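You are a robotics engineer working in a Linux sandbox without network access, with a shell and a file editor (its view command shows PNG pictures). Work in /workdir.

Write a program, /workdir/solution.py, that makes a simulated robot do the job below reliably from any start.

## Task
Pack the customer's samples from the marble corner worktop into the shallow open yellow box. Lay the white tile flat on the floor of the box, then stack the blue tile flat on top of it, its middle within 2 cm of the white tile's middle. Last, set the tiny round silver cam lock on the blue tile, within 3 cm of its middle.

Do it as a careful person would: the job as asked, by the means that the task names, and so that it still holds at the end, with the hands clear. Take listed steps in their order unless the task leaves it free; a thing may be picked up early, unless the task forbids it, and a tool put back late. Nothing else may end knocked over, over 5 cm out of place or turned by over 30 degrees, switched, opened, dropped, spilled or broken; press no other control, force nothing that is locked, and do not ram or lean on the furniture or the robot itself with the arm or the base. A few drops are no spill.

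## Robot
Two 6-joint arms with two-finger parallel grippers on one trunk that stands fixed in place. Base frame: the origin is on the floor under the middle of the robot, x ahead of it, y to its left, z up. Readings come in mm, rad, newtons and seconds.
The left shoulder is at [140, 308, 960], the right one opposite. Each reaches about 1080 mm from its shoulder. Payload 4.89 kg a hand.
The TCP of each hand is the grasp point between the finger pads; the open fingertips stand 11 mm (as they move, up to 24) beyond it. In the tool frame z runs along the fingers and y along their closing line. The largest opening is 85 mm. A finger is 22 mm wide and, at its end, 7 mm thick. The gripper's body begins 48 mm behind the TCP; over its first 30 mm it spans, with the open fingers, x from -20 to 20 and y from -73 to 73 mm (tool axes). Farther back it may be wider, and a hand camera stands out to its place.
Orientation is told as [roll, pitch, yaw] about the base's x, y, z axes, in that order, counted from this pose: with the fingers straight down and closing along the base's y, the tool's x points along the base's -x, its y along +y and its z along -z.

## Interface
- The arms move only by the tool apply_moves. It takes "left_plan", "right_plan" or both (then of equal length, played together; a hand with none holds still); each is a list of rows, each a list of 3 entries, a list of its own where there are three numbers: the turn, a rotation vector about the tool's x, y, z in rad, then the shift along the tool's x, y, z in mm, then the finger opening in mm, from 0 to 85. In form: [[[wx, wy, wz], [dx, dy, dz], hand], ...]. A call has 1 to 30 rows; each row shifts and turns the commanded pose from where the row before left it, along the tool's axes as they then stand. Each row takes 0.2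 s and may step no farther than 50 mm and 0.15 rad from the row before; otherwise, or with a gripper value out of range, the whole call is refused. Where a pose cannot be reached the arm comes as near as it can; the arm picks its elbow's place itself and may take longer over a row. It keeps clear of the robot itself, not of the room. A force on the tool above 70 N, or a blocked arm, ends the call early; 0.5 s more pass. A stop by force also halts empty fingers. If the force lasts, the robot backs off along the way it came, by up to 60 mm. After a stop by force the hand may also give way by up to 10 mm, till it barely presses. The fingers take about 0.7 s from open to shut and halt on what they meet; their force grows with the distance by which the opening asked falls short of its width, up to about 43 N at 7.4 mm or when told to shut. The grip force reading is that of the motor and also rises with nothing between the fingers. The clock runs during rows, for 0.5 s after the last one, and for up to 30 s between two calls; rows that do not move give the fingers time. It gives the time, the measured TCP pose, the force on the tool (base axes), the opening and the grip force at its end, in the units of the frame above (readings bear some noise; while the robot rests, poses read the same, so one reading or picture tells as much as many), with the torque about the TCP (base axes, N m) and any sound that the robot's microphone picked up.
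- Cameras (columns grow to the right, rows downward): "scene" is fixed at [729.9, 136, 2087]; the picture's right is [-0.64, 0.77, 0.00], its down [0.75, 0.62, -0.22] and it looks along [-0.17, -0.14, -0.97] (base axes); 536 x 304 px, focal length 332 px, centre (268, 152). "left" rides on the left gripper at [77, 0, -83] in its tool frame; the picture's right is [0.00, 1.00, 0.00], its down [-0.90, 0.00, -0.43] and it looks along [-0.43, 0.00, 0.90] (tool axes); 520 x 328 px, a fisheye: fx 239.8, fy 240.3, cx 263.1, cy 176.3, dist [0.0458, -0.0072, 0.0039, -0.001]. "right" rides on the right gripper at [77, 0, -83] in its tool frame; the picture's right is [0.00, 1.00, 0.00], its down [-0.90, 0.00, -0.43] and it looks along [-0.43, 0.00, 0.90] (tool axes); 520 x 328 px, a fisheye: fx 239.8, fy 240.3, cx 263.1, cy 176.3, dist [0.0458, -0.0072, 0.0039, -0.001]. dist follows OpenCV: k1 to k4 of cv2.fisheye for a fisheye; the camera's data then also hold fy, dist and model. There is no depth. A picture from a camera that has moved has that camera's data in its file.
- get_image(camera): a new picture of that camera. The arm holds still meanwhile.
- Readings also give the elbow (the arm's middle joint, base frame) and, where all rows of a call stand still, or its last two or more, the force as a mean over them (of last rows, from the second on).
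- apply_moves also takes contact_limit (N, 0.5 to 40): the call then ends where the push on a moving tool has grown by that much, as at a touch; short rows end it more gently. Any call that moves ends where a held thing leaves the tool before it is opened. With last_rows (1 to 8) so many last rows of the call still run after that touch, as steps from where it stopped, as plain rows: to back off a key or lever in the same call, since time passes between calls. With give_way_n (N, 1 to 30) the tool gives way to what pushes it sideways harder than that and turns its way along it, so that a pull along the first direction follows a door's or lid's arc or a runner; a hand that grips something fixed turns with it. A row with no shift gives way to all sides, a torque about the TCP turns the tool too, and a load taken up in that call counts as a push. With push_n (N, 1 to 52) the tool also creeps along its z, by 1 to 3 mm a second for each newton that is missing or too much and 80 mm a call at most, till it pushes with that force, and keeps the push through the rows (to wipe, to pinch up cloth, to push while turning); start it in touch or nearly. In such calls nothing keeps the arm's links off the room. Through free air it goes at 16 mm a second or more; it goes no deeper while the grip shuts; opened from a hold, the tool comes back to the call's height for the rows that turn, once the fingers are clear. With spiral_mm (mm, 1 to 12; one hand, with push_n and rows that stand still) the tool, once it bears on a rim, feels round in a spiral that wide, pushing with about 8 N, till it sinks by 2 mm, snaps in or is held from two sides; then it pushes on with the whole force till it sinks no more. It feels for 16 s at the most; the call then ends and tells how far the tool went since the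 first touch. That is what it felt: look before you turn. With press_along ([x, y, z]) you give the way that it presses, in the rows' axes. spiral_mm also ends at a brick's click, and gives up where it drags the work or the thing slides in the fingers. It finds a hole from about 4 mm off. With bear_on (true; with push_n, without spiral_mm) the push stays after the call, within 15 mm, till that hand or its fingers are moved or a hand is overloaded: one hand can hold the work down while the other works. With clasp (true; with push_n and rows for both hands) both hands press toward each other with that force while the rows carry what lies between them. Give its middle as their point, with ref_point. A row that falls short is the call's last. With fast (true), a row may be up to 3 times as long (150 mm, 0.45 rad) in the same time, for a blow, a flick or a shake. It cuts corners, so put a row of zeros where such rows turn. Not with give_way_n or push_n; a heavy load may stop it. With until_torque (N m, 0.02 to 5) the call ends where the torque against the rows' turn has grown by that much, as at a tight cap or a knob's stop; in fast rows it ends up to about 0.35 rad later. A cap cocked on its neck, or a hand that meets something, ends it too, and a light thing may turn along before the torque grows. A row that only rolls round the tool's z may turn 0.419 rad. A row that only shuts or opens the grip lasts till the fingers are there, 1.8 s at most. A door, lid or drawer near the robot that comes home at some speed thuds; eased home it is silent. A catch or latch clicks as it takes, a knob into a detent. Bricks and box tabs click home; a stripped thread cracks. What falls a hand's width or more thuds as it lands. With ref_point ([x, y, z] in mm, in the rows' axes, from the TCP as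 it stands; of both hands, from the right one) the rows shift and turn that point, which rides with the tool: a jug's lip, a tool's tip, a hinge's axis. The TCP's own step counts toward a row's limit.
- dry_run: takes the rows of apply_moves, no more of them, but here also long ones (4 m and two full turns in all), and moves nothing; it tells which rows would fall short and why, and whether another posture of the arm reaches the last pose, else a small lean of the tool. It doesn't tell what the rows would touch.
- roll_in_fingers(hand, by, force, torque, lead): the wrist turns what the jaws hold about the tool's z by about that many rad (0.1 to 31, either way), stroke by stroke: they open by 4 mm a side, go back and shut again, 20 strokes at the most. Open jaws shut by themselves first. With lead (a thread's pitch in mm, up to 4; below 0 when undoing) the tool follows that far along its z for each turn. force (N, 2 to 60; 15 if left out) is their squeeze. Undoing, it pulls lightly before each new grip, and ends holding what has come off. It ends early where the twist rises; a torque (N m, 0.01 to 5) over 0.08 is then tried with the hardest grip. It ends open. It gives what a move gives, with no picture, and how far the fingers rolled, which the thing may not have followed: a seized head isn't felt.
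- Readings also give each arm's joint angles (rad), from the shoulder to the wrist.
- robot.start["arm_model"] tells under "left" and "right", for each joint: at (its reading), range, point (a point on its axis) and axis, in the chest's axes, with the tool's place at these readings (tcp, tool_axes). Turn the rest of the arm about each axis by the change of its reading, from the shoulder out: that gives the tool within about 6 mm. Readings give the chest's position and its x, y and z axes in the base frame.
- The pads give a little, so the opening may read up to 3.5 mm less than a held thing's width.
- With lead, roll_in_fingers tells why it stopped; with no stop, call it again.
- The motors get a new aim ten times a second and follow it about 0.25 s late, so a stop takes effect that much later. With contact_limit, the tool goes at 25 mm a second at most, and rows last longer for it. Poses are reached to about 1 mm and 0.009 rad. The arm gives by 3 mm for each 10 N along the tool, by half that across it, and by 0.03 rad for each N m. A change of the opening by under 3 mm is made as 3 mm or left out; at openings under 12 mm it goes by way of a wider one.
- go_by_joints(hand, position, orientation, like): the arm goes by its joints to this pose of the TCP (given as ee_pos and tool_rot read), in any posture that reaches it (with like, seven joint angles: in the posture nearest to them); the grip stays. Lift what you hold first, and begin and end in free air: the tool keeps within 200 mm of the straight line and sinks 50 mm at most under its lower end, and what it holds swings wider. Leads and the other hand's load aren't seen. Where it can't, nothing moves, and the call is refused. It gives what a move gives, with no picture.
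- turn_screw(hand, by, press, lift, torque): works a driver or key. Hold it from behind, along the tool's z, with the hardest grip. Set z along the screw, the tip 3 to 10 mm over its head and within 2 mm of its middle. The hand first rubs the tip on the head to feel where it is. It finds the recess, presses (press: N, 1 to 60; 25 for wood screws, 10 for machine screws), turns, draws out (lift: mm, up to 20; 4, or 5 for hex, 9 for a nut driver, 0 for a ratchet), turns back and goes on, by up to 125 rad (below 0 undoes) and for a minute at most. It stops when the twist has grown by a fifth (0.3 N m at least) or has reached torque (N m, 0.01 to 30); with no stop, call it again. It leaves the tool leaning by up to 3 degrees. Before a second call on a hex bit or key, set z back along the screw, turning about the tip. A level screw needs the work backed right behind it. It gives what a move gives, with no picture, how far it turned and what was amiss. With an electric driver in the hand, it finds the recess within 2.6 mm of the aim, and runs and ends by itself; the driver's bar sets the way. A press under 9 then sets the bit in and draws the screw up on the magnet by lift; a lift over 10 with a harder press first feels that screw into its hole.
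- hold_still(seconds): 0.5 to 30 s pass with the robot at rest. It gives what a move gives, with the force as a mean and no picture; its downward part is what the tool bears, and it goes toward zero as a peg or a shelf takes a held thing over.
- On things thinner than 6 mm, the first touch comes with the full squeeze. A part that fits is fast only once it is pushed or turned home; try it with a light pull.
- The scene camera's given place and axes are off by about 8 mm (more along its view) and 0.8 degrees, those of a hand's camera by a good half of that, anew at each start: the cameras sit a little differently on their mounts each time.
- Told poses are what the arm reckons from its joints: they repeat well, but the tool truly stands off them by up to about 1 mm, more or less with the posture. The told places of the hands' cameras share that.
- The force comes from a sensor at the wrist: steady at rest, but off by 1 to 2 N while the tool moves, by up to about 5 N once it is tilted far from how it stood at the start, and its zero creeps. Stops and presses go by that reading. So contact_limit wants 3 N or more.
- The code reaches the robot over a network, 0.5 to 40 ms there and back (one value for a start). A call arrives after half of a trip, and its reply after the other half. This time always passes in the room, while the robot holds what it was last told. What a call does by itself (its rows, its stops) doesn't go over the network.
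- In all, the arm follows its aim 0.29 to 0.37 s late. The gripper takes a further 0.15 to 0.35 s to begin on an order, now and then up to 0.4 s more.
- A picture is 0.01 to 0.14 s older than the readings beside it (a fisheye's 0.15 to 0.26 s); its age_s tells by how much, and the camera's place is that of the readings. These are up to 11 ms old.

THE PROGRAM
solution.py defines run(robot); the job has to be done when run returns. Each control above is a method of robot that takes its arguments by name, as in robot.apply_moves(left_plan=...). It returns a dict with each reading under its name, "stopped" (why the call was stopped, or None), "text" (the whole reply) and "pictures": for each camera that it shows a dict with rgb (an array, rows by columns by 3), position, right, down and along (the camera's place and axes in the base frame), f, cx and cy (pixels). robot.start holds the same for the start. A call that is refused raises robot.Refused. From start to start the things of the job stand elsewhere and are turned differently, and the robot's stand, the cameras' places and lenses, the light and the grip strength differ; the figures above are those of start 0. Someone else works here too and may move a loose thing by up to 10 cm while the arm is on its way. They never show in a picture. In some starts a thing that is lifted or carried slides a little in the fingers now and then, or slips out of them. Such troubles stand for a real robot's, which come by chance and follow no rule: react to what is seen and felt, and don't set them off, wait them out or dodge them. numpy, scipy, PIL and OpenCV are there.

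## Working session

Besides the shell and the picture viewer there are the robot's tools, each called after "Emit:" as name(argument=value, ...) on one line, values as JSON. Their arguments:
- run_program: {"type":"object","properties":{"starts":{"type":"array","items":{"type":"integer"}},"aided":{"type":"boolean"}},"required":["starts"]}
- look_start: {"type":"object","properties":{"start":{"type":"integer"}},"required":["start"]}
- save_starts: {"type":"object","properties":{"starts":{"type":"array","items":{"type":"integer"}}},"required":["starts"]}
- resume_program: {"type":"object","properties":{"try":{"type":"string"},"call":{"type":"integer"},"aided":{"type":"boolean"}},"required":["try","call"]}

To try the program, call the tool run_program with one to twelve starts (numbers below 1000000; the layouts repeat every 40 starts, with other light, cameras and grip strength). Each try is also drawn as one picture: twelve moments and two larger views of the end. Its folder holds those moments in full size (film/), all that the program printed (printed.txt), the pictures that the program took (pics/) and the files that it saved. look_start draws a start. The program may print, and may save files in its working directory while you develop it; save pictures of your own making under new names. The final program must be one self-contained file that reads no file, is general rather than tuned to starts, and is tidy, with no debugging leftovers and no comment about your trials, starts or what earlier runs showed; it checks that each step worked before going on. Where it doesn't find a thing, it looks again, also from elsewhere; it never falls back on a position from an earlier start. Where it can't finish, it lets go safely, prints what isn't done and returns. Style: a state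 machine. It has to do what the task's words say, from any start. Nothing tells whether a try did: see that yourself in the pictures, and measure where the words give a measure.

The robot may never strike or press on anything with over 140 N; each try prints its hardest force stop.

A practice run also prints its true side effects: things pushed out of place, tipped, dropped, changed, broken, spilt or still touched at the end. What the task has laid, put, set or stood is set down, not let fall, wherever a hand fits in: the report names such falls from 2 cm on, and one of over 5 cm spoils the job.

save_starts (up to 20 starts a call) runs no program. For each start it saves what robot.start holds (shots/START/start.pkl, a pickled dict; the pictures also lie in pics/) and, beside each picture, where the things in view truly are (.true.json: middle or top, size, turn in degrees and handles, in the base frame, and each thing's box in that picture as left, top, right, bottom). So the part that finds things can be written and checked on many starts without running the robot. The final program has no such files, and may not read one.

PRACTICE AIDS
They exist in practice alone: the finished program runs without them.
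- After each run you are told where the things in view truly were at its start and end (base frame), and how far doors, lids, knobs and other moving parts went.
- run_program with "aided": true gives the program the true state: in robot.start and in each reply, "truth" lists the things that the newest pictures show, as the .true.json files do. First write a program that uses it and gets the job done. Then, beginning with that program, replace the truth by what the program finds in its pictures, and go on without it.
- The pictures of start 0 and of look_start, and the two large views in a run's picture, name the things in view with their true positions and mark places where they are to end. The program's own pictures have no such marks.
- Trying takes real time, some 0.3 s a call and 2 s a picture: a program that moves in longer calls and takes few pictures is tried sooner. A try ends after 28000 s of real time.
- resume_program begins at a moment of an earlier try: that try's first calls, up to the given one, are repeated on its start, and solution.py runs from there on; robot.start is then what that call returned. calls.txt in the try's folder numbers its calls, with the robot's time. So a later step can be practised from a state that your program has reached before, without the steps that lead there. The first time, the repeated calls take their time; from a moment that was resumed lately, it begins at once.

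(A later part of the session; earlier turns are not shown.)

```bash
cd /workdir; cat src/4_job.py | sed -n '421,900p'
```

```text
        start, goal = arm.pose, arm.unwound(self.hold.tool_poses(self.target))
        entries = [(goal, 0)]
        if self.into_box and not self.in_box(self.item):
            axis = int(self.item.small)
            shift = heading(self.box.pose[3] + axis * np.pi / 2) * ((self.box.size[axis] + self.item.size[0]) / 2 + 20)
            entries = [(goal, 700)] + [(goal + np.r_[side * shift, 0, 0, 0], 0) for side in (1, -1)]
        ways = [(np.vstack([find_way(start, entry, price, (70, 70, 0, 0.4, 0)), np.linspace(entry, goal, 20)]), extra)
                for entry, extra in entries]
        path = resample(min(ways, key=lambda way: way_cost(way[0], price) + way[1])[0], 5, 0.05)
        faults, _ = price(path)
        if faults.max() > max(faults[0], faults[-1]) + 30:
            raise NoWay("there is no clear way for the load")
        return lifted(path)

    def helpful_strokes(self, tile):
        """Strokes after which the tile is easier to grasp, the best first."""
        distances = (15, 30, 55, 85)
        strokes = [Stroke(spot, np.arctan2(-normal[1], -normal[0]) + slant, distance, False)
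                   for spot, normal in zip(tile.outline[::2], tile.normals[::2])
                   for slant in (0, 0.35, -0.35) for distance in distances]
        if tile.flat:
            corners = combinations((1, -1), (1, -1)).T
            spots = [(0, 0), *corners * (45, 15), *corners * (65, 27)]
            strokes += [Stroke(np.r_[spot, tile.size[2]], angle - tile.pose[3], distance, True)
                        for spot in spots for angle in np.arange(16) * np.pi / 8 for distance in distances]
        results = np.array([stroke.result(tile.pose) for stroke in strokes])
        ground = self.ground(4, without=tile)
        results[:, 2] = ground.under(thing_points(results, tile.sole)).min(1)

        def hazard(poses, stray):
            """What it costs to lie on something, or near an edge if the tile may stray this far."""
            heights = ground.under(thing_points(poses, tile.sole))
            rises = np.minimum(heights - heights.min(-1, keepdims=True), 40)
            inset = self.room.at(self.room.inset, poses)
            near_edge = np.maximum(42 + stray - inset, 0) + 100 * (inset < 12)
            return 30 * (rises.max(-1) > 3) + 2 * rises.mean(-1) + near_edge

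        strays = np.array([0.15 * length(stroke.spot[:2]) if stroke.on_top else 35 for stroke in strokes])
        now = hazard(tile.pose, 0)
        costs = np.concatenate([self.grasps(tile, batch)[1].min(1) for batch in np.array_split(results, 20)])
        costs += hazard(results, strays) + np.maximum(hazard((results + tile.pose) / 2, 0) - now, 0)
        costs += [0.01 * stroke.distance + stroke.on_top for stroke in strokes]
        helpful = costs < self.best_grasp(tile)[1] + now
        return [strokes[index] for index in np.argsort(costs) if helpful[index]]

    def plan_stroke(self, tile):
        """The best stroke that an arm can make: the stroke, the arm, and its first and last pose."""
        others, all_things = self.ground(3, without=tile), self.ground(3)
        hand = hand_points(0)
        for stroke in self.helpful_strokes(tile)[:200]:
            spot = thing_points(tile.pose, stroke.spot[None])[0]
            way = np.linspace(*((0, stroke.distance) if stroke.on_top else (-22, stroke.distance - 9)), 12)
            tips = spot[:2] + way[:, None] * heading(tile.pose[3] + stroke.angle)
            # Pressed where it may overhang, the tile would tip.
            if stroke.on_top and stroke.spot[:2].any() and self.room.at(self.room.inset, tips).min() < 30:
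                continue
            for (tilt, turn), arm, side in itertools.product(self.PUSHING_POSTURES, (self.right, self.left), (1, -1)):
                yaw = np.arctan2(*(spot[:2] - arm.base[:2])[::-1]) + side * turn
                places = tips + heading(yaw) * (finger_tip(0) * np.sin(tilt) - 11 * np.cos(tilt) * (tilt > 0))
                poses = arm.unwound([(*place, spot[2] + 2 + tip_depth(0, tilt), yaw, tilt) for place in places])
                if arm.strain_over(poses, others, 15).any():
                    continue
                lack = max(1.5 - others.gap(tool_points(poses, hand)).min(), 0)
                poses[:, 2] += lack
                if lack < 3 and all_things.gap(tool_points(poses[0], hand)) > 1:
                    return stroke, arm, poses[0], poses[-1]
        return None

    # ------------------------------------------------------------ the states

    def prepare(self):
        """Brings both hands down below the wall cabinets, and the left one out of the way."""
        for arm in (self.left, self.right):
            arm.follow([np.r_[arm.pose[:2], self.PARKED[arm.side][2], 0, 0]])
        self.travel(self.left, self.PARKED["left"])
        return State.SURVEY

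    def survey(self):
        """Looks over the whole worktop, each time from other places, and finds what isn't packed yet."""
        if self.surveys == 4:
            return State.FINISH
        shift = 45 * heading(2.1 * self.surveys) * (self.surveys > 0)
        self.surveys += 1
        wanted = [self.box] + [item for item in self.items if not self.in_place(item)]
        for thing in wanted[1:]:
            thing.pose = None
        shots = [self.look_at(np.r_[(x, y) + shift, self.room.top], 125, rad(yaw), rad(tilt)).shot
                 for x, y, yaw, tilt in self.SURVEY]
        self.mount, top = calibrate(shots, self.mount, self.room.top)
        views = [View(shot, self.mount) for shot in shots]
        self.room = Room(top)
        self.room.chart(*views)
        self.room.measure_edges()
        for thing in wanted:
            pose, score = self.find(thing, views, (740, -110), 550)
            if score < 0.3 * thing.sure:
                print(f"The {thing.name} wasn't found.")
                return State.SURVEY
            if thing is self.box:
                self.move_box(pose)
            thing.pose = pose
        return State.CHECK if any(map(self.in_box, self.items)) else State.CHOOSE

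    def choose(self):
        """Picks the next item in order; a later one that lies in the box too early comes out first."""
        pending = [item for item in self.items if not self.in_place(item)]
        if not pending:
            return State.FINISH
        early = [item for item in pending[1:] if self.in_box(item)]
        self.item, self.into_box = (early[-1], False) if early else (pending[0], True)
        packed = [item for item in self.items if item not in pending]
        if self.item.small and self.in_box(self.item) and self.best_grasp(self.item)[1] > self.POSSIBLE_GRASP:
            self.item, self.into_box = (early[:-1] or packed or [self.item])[-1], False
        return State.LOCATE

    def locate(self):
        item = self.item
        was_in_box = self.in_box(item)
        if not self.pin_down(item):
            item.not_at.append(item.pose[:2])
            item.pose = None
            return State.SURVEY
        if self.in_box(item) != was_in_box:
            return State.CHOOSE
        may_push = not item.small and self.pushes < 15
        return State.PUSH if may_push and self.best_grasp(item)[1] > self.POSSIBLE_GRASP else State.GRASP

    def push(self):
        """Slides a tile that is out of reach, hemmed in or propped up to where it can be grasped.
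        If no stroke helps, a loose item next to it is put aside first."""
        self.pushes += 1
        plan = self.plan_stroke(self.item)
        if plan is None:
            neighbours = self.neighbours(self.item)
            if not (neighbours and self.into_box):
                return State.GRASP
            self.item, self.into_box = neighbours[0], False
            return State.LOCATE
        stroke, arm, first, last = plan
        if arm is self.left:
            self.travel(self.right, self.PARKED["right"])
        arm.grip(0)
        self.travel(arm, self.above(first, 0))
        touched = arm.feel_down(first - 9 * UP)
        floor = arm.pose[2] - first[2] + 2 if touched else -2
        ready = touched and floor < 5 if stroke.on_top else floor < 3.5
        if ready and stroke.on_top:
            arm.follow([last + (floor - 2) * UP], step=8, push_n=10, press_along=(-arm.axes[2]).tolist())
        elif ready:
            arm.follow([first + floor * UP])
            arm.follow([last + floor * UP], step=5, contact_limit=15)
        self.get_clear(arm)
        if ready and self.item.flat:
            self.item.pose = stroke.result(self.item.pose)
        if arm is self.left:
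            self.travel(arm, self.PARKED["left"])
        return State.CHECK

    def above(self, pose, opening):
        gap = self.ground(10, open_box=False).gap(tool_points(pose, hand_points(opening)))
        return pose + UP * np.clip(9 - gap, 17, 60)

    def grasp(self):
        """Feels down beside the item, shuts the fingers and checks that they hold it as planned."""
        arm, item = self.right, self.item
        width, opening = item.size[1], self.opening_for(item)
        if self.felt is not None and length(item.pose[:2] - self.felt[0]) < 5:
            item.pose[:2] += self.felt[1]
        pose, cost = self.best_grasp(item)
        self.picks += 1
        if cost > self.POSSIBLE_GRASP + 15 or self.picks > 60:
            return State.FINISH
        arm.opening = opening
        self.travel(arm, self.above(pose, opening))
        arm.grip(opening)
        torque = arm.read("ft_torque")
        lengthen = tip_depth(width, pose[4]) - tip_depth(opening, pose[4])
        touched = arm.feel_down(pose - (lengthen + 4) * UP)
        floor = arm.pose[2] - pose[2] + lengthen + 0.7 if touched else 0
        if floor > 4.5:
            across = heading(pose[3] + np.pi / 2)
            side = np.sign((arm.read("ft_torque") - torque)[:2] @ [across[1], -across[0]])
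            self.felt = (item.pose[:2].copy(), 4 * side * across)
            print(f"A finger came down on the {item.name} or on something beside it.")
            self.missed_grasps.append(pose)
            self.get_clear(arm)
            return State.CHECK
        self.felt = None
        arm.follow([pose + floor * UP])
        held = arm.grip(max(width - 15, 0))
        hold = Hold.between(arm.pose, item.pose + [0, 0, floor, 0, 0, 0])
        gripped = width - 4 < held < width + 3
        if gripped and not item.small and len(self.missed_grasps) < 3:
            # The width doesn't tell whether the tile has been shifted along its length.
            gripped = item.shows_end(hold.thing_pose(arm.pose), View(arm.shoot(), self.mount))
        if not gripped:
            print(f"The fingers didn't get a proper hold of the {item.name}.")
            item.not_at += [item.pose[:2].copy()] * item.small
            self.missed_grasps.append(pose)
            arm.grip(opening)
            self.get_clear(arm)
            return State.CHECK
        arm.load_width, self.hold, self.aims, self.missed_grasps = held, hold, 0, []
        self.taken_from.append(item.pose[:2].copy())
        self.into_box &= item.upright
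        if pose[4] in TURNING_TILTS:
            self.hold = self.hold.turned(TURNING_TILTS.sum() - pose[4], width / 2)
        return State.CARRY

    def carry(self):
        if self.choose_target() > 3 and self.into_box and not self.in_box(self.item):
            self.into_box = False
            self.choose_target()
        path = self.carry_path()
        self.right.follow(path[:1], step=12)
        self.right.follow(path, step=20, turn=0.1)
        self.item.pose = self.hold.thing_pose(self.right.pose)
        return State.AIM if self.into_box else State.SET_DOWN

    def aim(self):
        """Looks whether the box still stands under the held item."""
        arm, item, box = self.right, self.item, self.box
        body = np.vstack([item.sole, item.sole + [0, 0, item.size[2]]])
        views = [View(arm.shoot(), self.mount, hidden=[self.hold.in_tool_frame(body[::3])])]
        in_place = box.score(box.pose[None], views, gap=3, unseen=0.5)[0]
        sightings = box.search(views, box.pose, 130, self.room.top, unseen=0.5)
        self.aims += 1
        if sightings and sightings[0].score > max(in_place + 0.12, 0.55) and self.aims < 4:
            self.move_box(sightings[0].pose)
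            return State.CARRY
        self.into_box = in_place > 0.35
        return State.SET_DOWN if self.into_box else State.CARRY

    def set_down(self):
        """Lowers the item until it bears, and lets go if that is at the height it should be."""
        arm, item = self.right, self.item
        above, pose = arm.pose, arm.unwound(self.hold.tool_poses(self.target))
        touched = arm.feel_down(pose - 7 * UP)
        if not (touched and -5 < arm.pose[2] - pose[2] < 12):
            print(f"The {item.name} didn't come to rest where it should.")
            arm.follow([above], step=15)
            self.taken_from.append(self.target[:2])
            self.into_box = False
            return State.CARRY
        self.let_go()
        self.get_clear(arm)
        return State.CHECK

    def check(self):
        """Looks at the box and all that shows in it, and at the last handled item and what lies near it."""
        if not self.pin_down(self.box):
            return State.SURVEY
        touched = [self.item, *self.neighbours(self.item)]
        for item in self.items:
            inside = self.in_box(item)
            covered = item is self.white and inside and self.in_box(self.blue)
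            if covered or not (inside or item in touched):
                continue
            if not self.pin_down(item, [self.last_view] if inside else []):
                item.pose = None
                return State.SURVEY
        return State.CHOOSE

    def recover(self):
        """After a slip or a failed move: puts aside what is still held and looks how things stand."""
        if self.right.load_width and self.into_box:
            self.into_box = False
            return State.CARRY
        self.stand_back()
        return State.SURVEY if any(thing.pose is None for thing in (self.box, *self.items)) else State.CHECK

    def stand_back(self):
        """Empties the right hand where it is, without letting anything fall, and frees both hands."""
        arm = self.right
        if arm.load_width:
            arm.feel_down(arm.pose - UP * (self.hold.thing_pose(arm.pose)[2] - self.room.top + 5))
        if self.hold is not None:
            self.let_go()
        self.get_clear(arm)
        if effort(self.left.pose - self.PARKED["left"]) > 30:
            self.get_clear(self.left)
            self.travel(self.left, self.PARKED["left"])

    def let_go(self):
        """Opens the fingers if they still hold the item, and notes where it should lie now."""
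        arm, item = self.right, self.item
        item.pose = self.hold.thing_pose(arm.pose) * [1, 1, 1, 1, 0, 0]
        item.pose[2] = self.ground(0, without=item, clutter=0).under(item.pose)
        holding, arm.load_width, self.hold = arm.load_width, None, None
        if holding:
            arm.grip(self.opening_for(item))

    def finish(self):
        """Leaves with empty hands, clear of the work, and says what is undone."""
        try:
            self.stand_back()
            if self.box.pose is None:
                self.travel(self.right, self.PARKED["right"])
            else:
                self.point_at(self.box.pose[:3], 150, self.right.pose[3], rad(20))
        except (Slipped, *self.failures) as reason:
            print(f"The hand couldn't draw back all the way: {reason}")
        undone = [item.name for item in self.items if not self.in_place(item)]
        print(f"Not packed as asked: {', '.join(undone)}." if undone else "Both tiles and the cam lock are packed.")


def run(robot):
    Job(robot).run()
```

```bash
cd /workdir; cat dev/t7.py; echo ------; cat dev/h.py; echo ------; cat dev/simjob.py; echo ------; cat dev/wrap.py; echo -----; cat dev/build.sh; cat dev/s.sh; ls runs | tail -30
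```

```text
exec(open('/workdir/dev/h.py').read())
class R: Refused=KeyError; start=pickle.load(open('shots/0/start.pkl','rb'))
job=Job(R); g=job.ground(0); a=job.right
p=np.array([[1011.6,-26.5,970.3,rad(183),rad(36.7)],[1012.5,-26.4,968.4,rad(183.3),rad(36.7)],[997.9,-25.6,945.3,rad(183.3),rad(34.9)]]); p=a.unwound(p); l=a.links(p); print(l.spare_reach,l.upper_arm_end,l.elbow,l.forearm_end,a.clearance(p,g))
for tilt in(0,20,35,47,55):
    P=a.unwound([(x,y,945,rad(yaw),rad(tilt)) for x in range(800,1130,6) for y in(-100,0,100,250) for yaw in range(120,250,10)]); ok=a.strain(P,g)==0
    l=a.links(P[ok]); i=l.upper_arm_end[:,2].argmin(); print(tilt,P[ok][i],l.spare_reach[i],l.upper_arm_end[i],l.forearm_end[i])
------
import sys,glob,pickle,time
for f in sorted(glob.glob('/workdir/src/[0-9]*.py')): exec(compile(open(f).read(),f,'exec'))
np.set_printoptions(suppress=True,linewidth=220,precision=2)
KEY={'white':'white tile','blue':'blue tile','lock':'cam lock','box':'box'}
TH={'white':Thing('white tile',(150,75,8),.3),'blue':Thing('blue tile',(150,75,8),.4),'box':Thing('box',(200,140,35),.4),'lock':Thing('cam lock',(14,14,12),.5)}
import os
def load(d,n=7):
    L=pickle.load(open(d+'/log.pkl','rb')); S=[Shot(l['pic'],*l['frame'],l['width']) for l in L]
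    if os.path.exists(d+'/cal.pkl'): mount,top=pickle.load(open(d+'/cal.pkl','rb'))
    else: mount,top=calibrate(S[:n],np.zeros(6),930.); pickle.dump((mount,top),open(d+'/cal.pkl','wb'))
    V=[View(s,mount) for s in S]
    for v,l in zip(V,L): v.tag=l['tag']; v.truth=l['truth']
    return V,top
def tr(v,k):
    t=v.truth[k]; return np.array([*t['centre'][:2],t['centre'][2]-TH[k].size[2]/2,rad(t['yaw']+(0 if k=='box' else 90)),0,0])
def err(p,t): return np.round([*seen_from(t,p[:2]),np.degrees(wrap(p[3]-t[3],np.pi))],1)
def sheet(ims,n,path='dev/o.png'):
    ims=ims+[np.zeros_like(ims[0])]*(-len(ims)%n)
    cv2.imwrite(path,np.vstack([np.hstack(ims[i:i+n]) for i in range(0,len(ims),n)])[...,::-1])
def draw(v,th,p,im=None,col=(255,0,0)):
    im=v.shot.picture['rgb'].copy() if im is None else im
    for u in v.project(thing_points(p,th.outline+[0,0,th.size[2]])): cv2.circle(im,tuple(np.round(u).astype(int).tolist()),1,col,-1)
    return im
def plan(room,V=(),size=(400,380)):
    im=np.zeros(room.grid.shape[:2]+(3,),np.uint8); seen,pale,brown,dark=np.moveaxis(room.seen,-1,0)
    im[pale]=(160,160,160); im[dark&~pale]=(50,50,80); im[brown&~room.bare]=(150,80,40); im[room.bare]=(220,220,220)
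    im[room.leeway<10,0]=255; im[room.leeway<10,2]//=2; im[(room.inset>0)&(room.inset<5)]=(0,255,0)
    for v in V:
        p=((v.shot.tcp[:2]-room.LOW)/2).astype(int); q=((v.eye[:2]-room.LOW)/2).astype(int); cv2.line(im,p[::-1].tolist(),q[::-1].tolist(),(0,0,255),1); cv2.circle(im,p[::-1].tolist(),2,(0,0,255),-1)
    return cv2.resize(im[::-1,::-1],size,interpolation=cv2.INTER_AREA)
------
"""offline kinematic run of the state machine with perfect perception: python3 dev/simjob.py first last"""
exec(open('dev/h.py').read())
import multiprocessing as mp, copy, builtins, traceback
cv2.setNumThreads(1)
RUNS=sorted(d for d in glob.glob('runs/02[6-9]*')+glob.glob('runs/03[0-9]*') if os.path.exists(d+'/cal.pkl') and os.path.getsize(d+'/log.pkl')>8e6)
if os.environ.get('CLEAR'): RUNS=[d for d in RUNS if int(d.split('start')[1])%40 in (3,5,7,15,18)]
def chart(d):
    f=d+'/room.pkl'
    if not os.path.exists(f):
        V,top=load(d); r=Room(top); r.chart(*V[:11]); r.measure_edges(); T={}
        for v in V[:11]: T.update({k:tr(v,k) for k in v.truth})
        pickle.dump((r.top,r.end_x,r.leeway,r.inset,T),open(f,'wb'))
    top,end,lee,ins,T=pickle.load(open(f,'rb')); r=Room(top); r.end_x,r.leeway,r.inset=end,lee,ins
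    return r,T
START=pickle.load(open('shots/0/start.pkl','rb'))
class Fake:
    Refused=KeyError
    def __init__(s): s.start=START; s.state={k:v for k,v in START.items() if k!='pictures'}; s.state['stopped']=None
def put(arm,p):
    arm.reading=dict(arm.reading); arm.reading[arm.side+'_ee_pos']=np.array(p[:3]); arm.reading[arm.side+'_tool_rot']=[0,p[4],p[3]]
def episode(seed,verbose=False):
    global print
    rng=np.random.default_rng(seed); d=RUNS[seed%len(RUNS)]; room,T=chart(d); log=[]
    print=lambda *a: log.append(' '.join(map(str,a)))
    job=Job(Fake()); job.room=room; th=dict(box=job.box,white=job.white,blue=job.blue,lock=job.lock)
    for k in th: th[k].pose=T[k].copy(); th[k].pose[2]=room.top
    def free(t,p):
        s=thing_points(p,t.sole)
        return job.ground(3,without=t,open_box=False,clutter=0).gap(s)>-1 and room.at(room.leeway,s).min()>3 and room.at(room.inset,p)>(40 if t is job.box else 15) and p[1]>-600 and p[0]>room.end_x+25
    for k in rng.choice(['box','white','blue','lock'],rng.integers(1,3),replace=False):
        for _ in range(50):
            p=th[k].pose+np.r_[rng.uniform(20,100)*heading(rng.uniform(0,7)),0,rng.normal(0,.1),0,0]
            if free(th[k],p): th[k].pose=p; break
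    desc=' '.join(f'{k}{(t.pose[[0,1,3]]*[1,1,57.3]).round()}' for k,t in th.items()); slips=[rng.integers(0,4)]; worst=[0,'']; near=[99,'']; state=['']
    def follow(arm,path,step=40.,turn=.12,**g):
        P=resample([arm.pose,*path],8,.05); gr=job.ground(0,without=job.item,clutter=0); gr=Ground(room,np.where(room.leeway<0,room.top+150,gr.layer))
        bad=arm.trouble(P,gr,arm.opening if not arm.load_width else arm.load_width)-(0 if not g and state[0]!='grasp' else 10)
        cl=arm.clearance(P,Ground(room,0*gr.layer))
        if cl.min()<near[0] and state[0]!='prepare': near[:]=cl.min(),f'{state[0]} {job.item and job.item.name} {arm.side} {(P[cl.argmin()]*[1,1,1,57.3,57.3]).round()} at {cl.argmin()}/{len(P)}'
        if bad.max()>worst[0] and state[0]!='prepare': worst[:]=bad.max(),f'{state[0]} {job.item and job.item.name} {arm.side} {(P[bad.argmax()]*[1,1,1,57.3,57.3]).round()} strain {arm.strain(P[bad.argmax()],gr):.0f}'
        if state[0]=='carry' and slips[0] and len(P)>8 and rng.random()<.6:
            p=P[rng.integers(len(P))]; q=job.hold.thing_pose(p); s=thing_points(q*[1,1,1,1,0,0],job.item.sole)
            if np.ptp(job.ground(1,without=job.item,clutter=0).under(s))<1:
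                slips[0]-=1; put(arm,p); arm.load_width=None; job.lock.upright=not(job.item.small and rng.random()<.5); raise Slipped
        put(arm,P[-1]); return False
    def feel(arm,p):
        up={'grasp':2.,'set_down':6.5,'push':7.}.get(state[0],5.)
        if state[0]=='grasp': w,o=job.item.size[1],job.opening_for(job.item); up=3.3
        follow(arm,[p+up*UP],contact=1); return True
    def grip(arm,o):
        arm.opening=float(o); w=job.item.size[1] if job.item is not None and arm is job.right and state[0]=='grasp' and o<job.item.size[1] else o
        arm.reading=dict(arm.reading); arm.reading[arm.side+'_width']=w; return w
    for arm in(job.left,job.right):
        arm.follow=follow.__get__(arm); arm.feel_down=feel.__get__(arm); arm.grip=grip.__get__(arm)
    def survey():
        for x,y,yaw,tilt in job.SURVEY[0 if os.environ.get('CLEAR') else -2:]: job.point_at(np.r_[x,y,room.top],125,rad(yaw),rad(tilt))
        return State.CHOOSE
    def pin(t,views=()):
        if not views: job.look_closely(t,0)
        if rng.random()<.3: job.look_closely(t,rad(70)*rng.choice([1,-1]))
        if t is job.lock: job.look_along(t.middle,UP[:3])
        return True
    go=job.let_go
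    def let_go():
        turned=job.item.small and job.right.load_width and state[0]=='set_down' and job.hold.tilt in TURNING_TILTS
        go(); job.lock.upright|=bool(turned)
    job.survey=survey; job.pin_down=pin; job.look=lambda:None; job.aim=lambda:State.SET_DOWN; job.let_go=let_go
    for st in State:
        def mk(f,n):
            def g():
                state[0]=n; verbose and builtins.print(n,job.item and (job.item.name,job.item.pose[:4]),job.into_box,log[-1:]); return f()
            return g
        setattr(job,st.name.lower(),mk(getattr(job,st.name.lower()),st.name.lower()))
    try: job.run()
    except Exception: log.append(traceback.format_exc()[-500:])
    ok=log[-1].startswith('Both'); odd=sorted({l for l in log if 'slipped' not in l and not l.startswith('Both')})
    if os.environ.get('CLEAR') and near[0]<float(os.environ['CLEAR']): builtins.print(seed,d[9:],room.end_x,f'near {near[0]:.1f}',near[1],flush=True)
    if not ok or odd or worst[0]>3 or job.picks>9 or job.pushes>4:
        builtins.print(seed,d[5:],'OK' if ok else 'FAIL',desc,'picks',job.picks,'pushes',job.pushes,odd,f'worst {worst[0]:.0f}',worst[1] if worst[0]>3 else '',flush=True)
    return ok
if __name__=='__main__':
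    if len(sys.argv)==2: episode(int(sys.argv[1]),True)
    else:
        for d in RUNS: chart(d)
        with mp.Pool(2) as p: r=p.map(episode,range(int(sys.argv[1]),int(sys.argv[2])),1)
        builtins.print(sum(r),'of',len(r))
------


# ================= development wrapper =================
import pickle, time, builtins, traceback
np.set_printoptions(suppress=True, linewidth=200, precision=1)
_T={}; _LOG=[]; _OUT=open('dev.txt','w'); _NOW=[0.]; _MOVES=[]
def print(*a):
    _OUT.write(f'{_NOW[0]:6.1f} '+' '.join(str(x) for x in a)+'\n'); _OUT.flush()
def _upd(tr):
    tiles=[t for t in tr if t['name']=='wall tile']; new={}
    if len(tiles)==2: new['white'],new['blue']=tiles
    elif tiles:
        t=tiles[0]; c=[k for k in('white','blue') if k in _T]
        new[min(c,key=lambda k:length(np.subtract(_T[k]['centre'],t['centre']))) if len(c)==2 else 'white' if t['centre'][1]>-5 else 'blue']=t
        if len(c)==2 and _JOB[0].item is not None and _JOB[0].item.name[:4] in('whit','blue') and min(length(np.subtract(_T[k]['centre'],t['centre'])) for k in c)>3: new={_JOB[0].item.name.split()[0]:t}
    for t in tr:
        if t['name']=='cam lock': new['lock']=t
        if t['name']=='kit tray' and 'centre' in t: new['box']=t
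    for k,t in new.items():
        if k in _T and length(np.subtract(_T[k]['centre'],t['centre']))>4 and not _JOB[0].right.load_width: print('   truth',k,_T[k]['centre'],'->',t['centre'],t['yaw'],'tilt',t['tilt'])
    _T.update(new)
_JOB=[None]; _SC=[0]; _STATE=['']
class _Spy:
    def __init__(s,r): s.keys=set(); s.r=r; s.start=r.start; s.Refused=r.Refused
    def apply_moves(s,**k):
        o=s.r.apply_moves(**k); _NOW[0]=o['time_s']
        for key in o:
            if key not in s.start and key not in s.keys and not key.startswith(('stopped in','right joints','left joints')): s.keys.add(key); print('NOTE' if 'leant' in key or 'hardest' in key else '   key',key[:70],str(o[key])[:60],o['right_ee_pos'],np.degrees(o['right_tool_rot']))
        if o['stopped'] and 'as was asked' not in o['stopped']: print('   STOP',o['stopped'][11:62],o['right_ee_pos'],np.degrees(o['right_tool_rot']),'w',o['right_width'],'was',_JOB[0].right.load_width,'F',o['right_force'])
        return o
    def hold_still(s,**k):
        o=s.r.hold_still(**k); _NOW[0]=o['time_s']; s.last=o; return o
    def get_image(s,**k):
        o=s.r.get_image(**k); _upd(o.get('truth',[])); a=_JOB[0].right
        _LOG.append(dict(tag=_STATE[0],frame=(a.read('ee_pos'),a.axes),width=float(a.read('width')),pic=o['pictures']['right'],truth=dict(_T),time=_NOW[0],hold=_JOB[0].hold and tuple(_JOB[0].hold)))
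        return o
def _err(th,p):
    k=th.name.split()[0].replace('cam','lock')
    if p is None or k not in _T: return ''
    t=_T[k]; q=np.array([*t['centre'],rad(t['yaw']+(0 if k=='box' else 90))]); c=thing_points(p,np.array([[0,0,th.size[2]/2]]))[0]
    return f"err {np.r_[seen_from(q,c[:2]),c[2]-q[2]]} {0 if th.small else np.degrees(wrap(p[3]-q[3],np.pi)):.1f} tilt {np.degrees(p[4:])} true {t['tilt']}"
def _patch():
    for st in State:
        def mk(f,n):
            def g(self):
                _STATE[0]=n+' '+(self.item.name.split()[0] if self.item else ''); c=time.process_time(); print(_STATE[0].upper(),'' if self.into_box else 'aside')
                return f(self)
            return g
        setattr(Job,st.name.lower(),mk(getattr(Job,st.name.lower()),st.name.lower()))
    f0=Job.find
    def find(self,th,views,c,r):
        s=f0(self,th,views,c,r); print(f'   find {th.name} v{len(_LOG)-1} n{len(views)} {s.score:.2f}',None if s.pose is None else s.pose[:3],_err(th,s.pose)); return s
    Job.find=find
    f1=Arm.feel_down
    def fd(self,p):
        t=f1(self,p); print('   feel',t,'F',self.read('force')[2],f'{self.pose[2]-p[2]:.1f} above end; pose',self.pose[:3],np.degrees(self.pose[3:])); return t
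    Arm.feel_down=fd
    f2=Arm.follow
    def fo(self,path,**k):
        t=f2(self,path,**k); e=self.pose-self.unwound(path[-1])
        if not t and effort(e)>4: print('   SHORT',self.side,np.array(path[-1]),e)
        return t
    Arm.follow=fo
    f3=Job.plan_stroke
    def ps(self,tile):
        r=f3(self,tile)
        if r: print('   push',r[1].side,r[0].spot[:2],np.degrees(wrap(r[0].angle+tile.pose[3])).round(),r[0][2:],'tilt',np.degrees(r[2][4]).round(),'cost now',self.best_grasp(tile)[1].round(1),'expect',r[0].result(tile.pose)[[0,1,3]]*[1,1,57.3])
        return r
    Job.plan_stroke=ps
    f5=Thing.score
    def sc(self,poses,views,gap=2.0,unseen=0.0):
        r=f5(self,poses,views,gap,unseen)
        if gap==3 and unseen and len(poses)==1: _SC[0]=round(float(r[0]),2)
        return r
    Thing.score=sc
    f6=Job.inspect_lock; f7=Lock.trace; _TR=[]
    def trace(self,*a): r=f7(self,*a); _TR.append(r.score); return r
    Lock.trace=trace
    def il(self):
        r=f6(self); print(f'   inspect v{len(_LOG)-1}',r,f'{_TR[-2]:.2f} {_TR[-1]:.2f} up',self.lock.upright,np.degrees(self.lock.pose[3]).round(),_err(self.lock,self.lock.pose)); return r
    Job.inspect_lock=il
    f8=Thing.shows_end
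    def sif(self,e,view):
        r=f8(self,e,view); _LOG[-1]['expected']=e; _LOG[-1]['name']=self.name; _LOG[-1]['hold']=(0,0,_JOB[0].right.pose[4])
        print(f'   fingers v{len(_LOG)-1}',r,_err(self,e)); return r
    Thing.shows_end=sif
    f4=Job.aim
    def aim(self):
        b=self.box.pose.copy(); r=f4(self); print('   held',np.array(self.hold)*[1,1,57.3],_err(self.item,self.hold.thing_pose(self.right.pose)),'| box','MOVED' if (b!=self.box.pose).any() else '',r.name,_SC[0]); return r
    Job.aim=aim
INJECT=False
def _inject():
    g=Job.grasp; done=set(); rng=np.random.default_rng()
    def grasp(self):
        it=self.item
        if not it.small and it.name not in done:
            done.add(it.name); d=rng.choice([-1,1])*rng.uniform(30,80); it.pose=it.pose+np.r_[d*heading(it.pose[3]),0,0,0,0]; print('   INJECT',round(d))
        return g(self)
    Job.grasp=grasp
def run(robot):
    if INJECT: _inject()
    _patch(); spy=_Spy(robot); job=_JOB[0]=Job(spy); _upd(robot.start.get('truth',[]))
    try: job.run()
    except Exception: print(traceback.format_exc()); builtins.print('CRASH',traceback.format_exc()[-600:])
    finally:
        pickle.dump(_LOG,open('log.pkl','wb')); pickle.dump((job.mount,job.room.top),open('cal.pkl','wb'))
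    L=open('dev.txt').read().splitlines()
    builtins.print(' / '.join(l[7:60] for l in L if l[7:11] in('The ','A mo','A fi','Not ','Both','NOTE') or 'SHORT' in l), '| cpu',round(time.process_time()),'MB',__import__('resource').getrusage(0).ru_maxrss>>10,'pushes',job.pushes,'surveys',job.surveys,'end',job.room.end_x)
-----
#!/bin/sh
cd /workdir; cat src/[0-9]*.py > solution.py; [ "$1" = final ] || cat dev/wrap.py >> solution.py; python3 -m py_compile solution.py; rm -rf __pycache__
#!/bin/sh
# brief view of a run's log
for d in "$@"; do echo "== $d"; grep -v -E 'CHOOSE|CHECK|SET_DOWN|AIM ' $d/dev.txt | sed 's/tilt \[0. 0.\] true 0//; s/  */ /g'; done
039_start23
039_start24
039_start25
039_start26
039_start27
039_start28
039_start29
041_start20
041_start22
041_start25
041_start27
041_start29
042_start29
043_start29
044_start29
045_start20
045_start25
045_start27
045_start60
045_start65
045_start67
046_start100
046_start61
046_start62
046_start63
046_start64
046_start66
046_start68
046_start69
047_start29
```

```bash
cd /workdir; cat solution.py | head -60; ls runs/047_start29; cat runs/047_start29/printed.txt | head -40; grep -H NOTE runs/04*/dev.txt runs/03*/dev.txt | cut -c1-260; python3 dev/t7.py
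```

```text
import numpy as np
def run(robot):
    def show(tag,o): print(tag,o['right_ee_pos'],o['right_width'],'F',o['right_force'],'T',o['right_ft_torque'],{k:v for k,v in o.items() if 'right_mean' in k})
    show('start',robot.start)
    for i in range(3): show('still',robot.hold_still(seconds=.5))
    def mv(d,w): return robot.apply_moves(right_plan=[[[0,0,0],d,w]])
    z=robot.start['right_ee_pos'][2]
    for shift in (0,-30,-39,-30):
        mv([-shift,0,0],85); o=robot.hold_still(seconds=.5); show('above',o)
        mv([0,0,o['right_ee_pos'][2]-941.5],85); show('shut',mv([0,0,0],60)); show('up',mv([0,0,-12],60))
        for i in range(2): show('  held',robot.hold_still(seconds=.5))
        mv([0,0,12],60); mv([0,0,0],85); mv([0,0,-18],85)
calls.txt
film
film.png
printed.txt
solution.py
start [719.8, -165.4, 964.6] 85.2 F [-0.5, -0.5, 0.1] T [0.07, -0.07, 0.0] {'right_mean force': [-0.41, -0.41, 0.3]}
still [719.8, -165.4, 964.6] 85.2 F [-0.4, -0.4, 0.3] T [0.06, -0.06, 0.01] {'right_mean force': [-0.4, -0.43, 0.28]}
still [719.8, -165.4, 964.6] 85.2 F [-0.4, -0.4, 0.2] T [0.08, -0.06, 0.0] {'right_mean force': [-0.41, -0.39, 0.27]}
still [719.8, -165.4, 964.6] 85.2 F [-0.5, -0.3, 0.3] T [0.05, -0.08, 0.0] {'right_mean force': [-0.41, -0.39, 0.26]}
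above [719.8, -165.4, 964.6] 85.2 F [-0.3, -0.5, 0.3] T [0.08, -0.05, 0.0] {'right_mean force': [-0.41, -0.4, 0.3]}
shut [719.8, -165.3, 945.1] 75.2 F [-1.3, -0.3, 7.6] T [0.16, -0.02, 0.04] {'right_mean force': [-1.23, -0.52, 5.43]}
up [720.0, -165.1, 952.7] 75.2 F [-0.9, -0.1, -1.5] T [0.03, -0.23, -0.01] {}
  held [720.3, -165.2, 953.2] 75.2 F [-0.7, 0.1, -1.8] T [-0.01, -0.22, -0.01] {'right_mean force': [-0.79, 0.05, -1.75]}
  held [720.3, -165.1, 953.2] 75.2 F [-0.8, 0.0, -1.6] T [0.01, -0.22, -0.01] {'right_mean force': [-0.77, 0.05, -1.75]}
above [690.3, -165.6, 958.9] 85.2 F [0.3, 0.0, 0.2] T [-0.01, 0.03, -0.01] {'right_mean force': [0.25, 0.04, 0.17]}
shut [690.0, -164.7, 945.2] 75.5 F [-0.9, 1.6, 6.9] T [0.22, 0.05, -0.08] {'right_mean force': [-0.53, 1.59, 4.34]}
up [689.8, -165.7, 954.0] 75.5 F [0.1, -0.4, -1.8] T [0.05, -0.04, -0.02] {}
  held [689.8, -165.6, 954.0] 75.5 F [0.0, -0.5, -1.9] T [0.08, -0.06, -0.02] {'right_mean force': [0.08, -0.31, -1.88]}
  held [689.8, -165.6, 954.0] 75.5 F [-0.1, -0.4, -2.0] T [0.05, -0.08, -0.02] {'right_mean force': [0.09, -0.3, -1.89]}
above [650.8, -166.0, 960.0] 85.2 F [0.2, -0.3, 0.1] T [0.05, 0.03, -0.01] {'right_mean force': [0.25, -0.3, 0.12]}
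shut [651.0, -165.7, 945.1] 75.2 F [-2.2, -0.4, 7.3] T [0.03, -0.02, -0.01] {'right_mean force': [-1.26, -0.28, 5.01]}
up [650.9, -165.7, 952.7] 75.2 F [0.0, -0.4, -2.2] T [0.07, -0.01, -0.01] {}
  held [650.6, -165.8, 953.3] 75.2 F [-0.1, -0.6, -2.1] T [0.08, -0.03, -0.01] {'right_mean force': [-0.07, -0.61, -2.08]}
  held [650.6, -165.8, 953.3] 75.2 F [0.0, -0.6, -2.1] T [0.09, 0.0, -0.01] {'right_mean force': [-0.03, -0.58, -2.16]}
above [620.8, -166.6, 959.3] 85.2 F [-0.1, -0.2, -0.1] T [0.02, -0.03, 0.0] {'right_mean force': [-0.06, -0.19, -0.02]}
shut [620.9, -165.6, 945.1] 75.2 F [-1.3, -1.0, 6.5] T [0.09, 0.04, 0.0] {'right_mean force': [-0.69, -0.68, 4.09]}
up [620.3, -165.8, 953.5] 75.2 F [0.0, 0.2, -1.6] T [-0.01, 0.06, -0.02] {}
  held [620.5, -165.8, 953.6] 75.2 F [-0.1, 0.0, -1.7] T [0.0, 0.02, -0.02] {'right_mean force': [-0.03, 0.15, -1.79]}
  held [620.5, -165.8, 953.6] 75.2 F [-0.3, 0.4, -1.7] T [-0.06, 0.0, -0.01] {'right_mean force': [-0.04, 0.18, -1.76]}
runs/046_start63/dev.txt: 113.1 NOTE the right upper arm leant on something, up to 11 N  [1011.6, -26.5, 970.3] [   0.1   36.7 -177. ]
runs/046_start63/dev.txt: 113.9 NOTE the right upper arm leant on something, up to 9 N  [1011.6, -26.4, 970.8] [   0.1   36.7 -177. ]
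runs/046_start63/dev.txt: 115.1 NOTE the right upper arm leant on something, up to 36 N  [1012.1, -26.3, 967.9] [  -0.2   36.5 -176.7]
runs/046_start63/dev.txt: 115.1 NOTE hardest press of base, trunk or arm so far 36 N [1012.1, -26.3, 967.9] [  -0.2   36.5 -176.7]
runs/046_start63/dev.txt: 115.9 NOTE the right upper arm leant on something, up to 57 N  [1012.5, -26.4, 968.4] [  -0.2   36.7 -176.7]
runs/046_start63/dev.txt: 119.3 NOTE the right upper arm leant on something, up to 56 N  [1012.4, -28.0, 967.9] [   0.    36.8 -177.1]
[ 0.24 -0.02 11.55] [[ 418.77 -169.62 1045.6 ]
 [ 421.   -169.38 1034.84]
 [ 405.61 -172.35 1094.07]] [[ 458.12 -298.76 1045.6 ]
 [ 460.22 -298.56 1034.84]
 [ 445.35 -301.37 1094.07]] [[ 828.67 -185.84 1105.74]
 [ 829.5  -186.45 1103.78]
 [ 819.94 -185.98 1087.72]] [45.6  34.84 77.29]
0 [ 890.   -100.    945.      2.09    0.  ] 5.122367701237977 [ 414.57 -203.71 1122.03] [ 821.15 -252.35 1187.05]
20 [938.     0.   945.     3.14   0.35] 2.085433284933629 [ 399.6  -158.26 1082.1 ] [ 810.15 -157.69 1139.95]
35 [848.   250.   945.    -2.27   0.61] 2.5239462163243616 [ 348.7   -94.88 1058.42] [ 754.28  -14.15 1088.22]
47 [1040.      0.    945.     -2.62    0.82] 2.342130154110123 [ 436.92 -192.98 1031.59] [ 849.35 -234.88 1038.43]
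55 [1022.      0.    945.     -2.09    0.96] 2.474997322305171 [ 459.21 -231.53 1022.01] [ 865.44 -314.37 1018.23]
```

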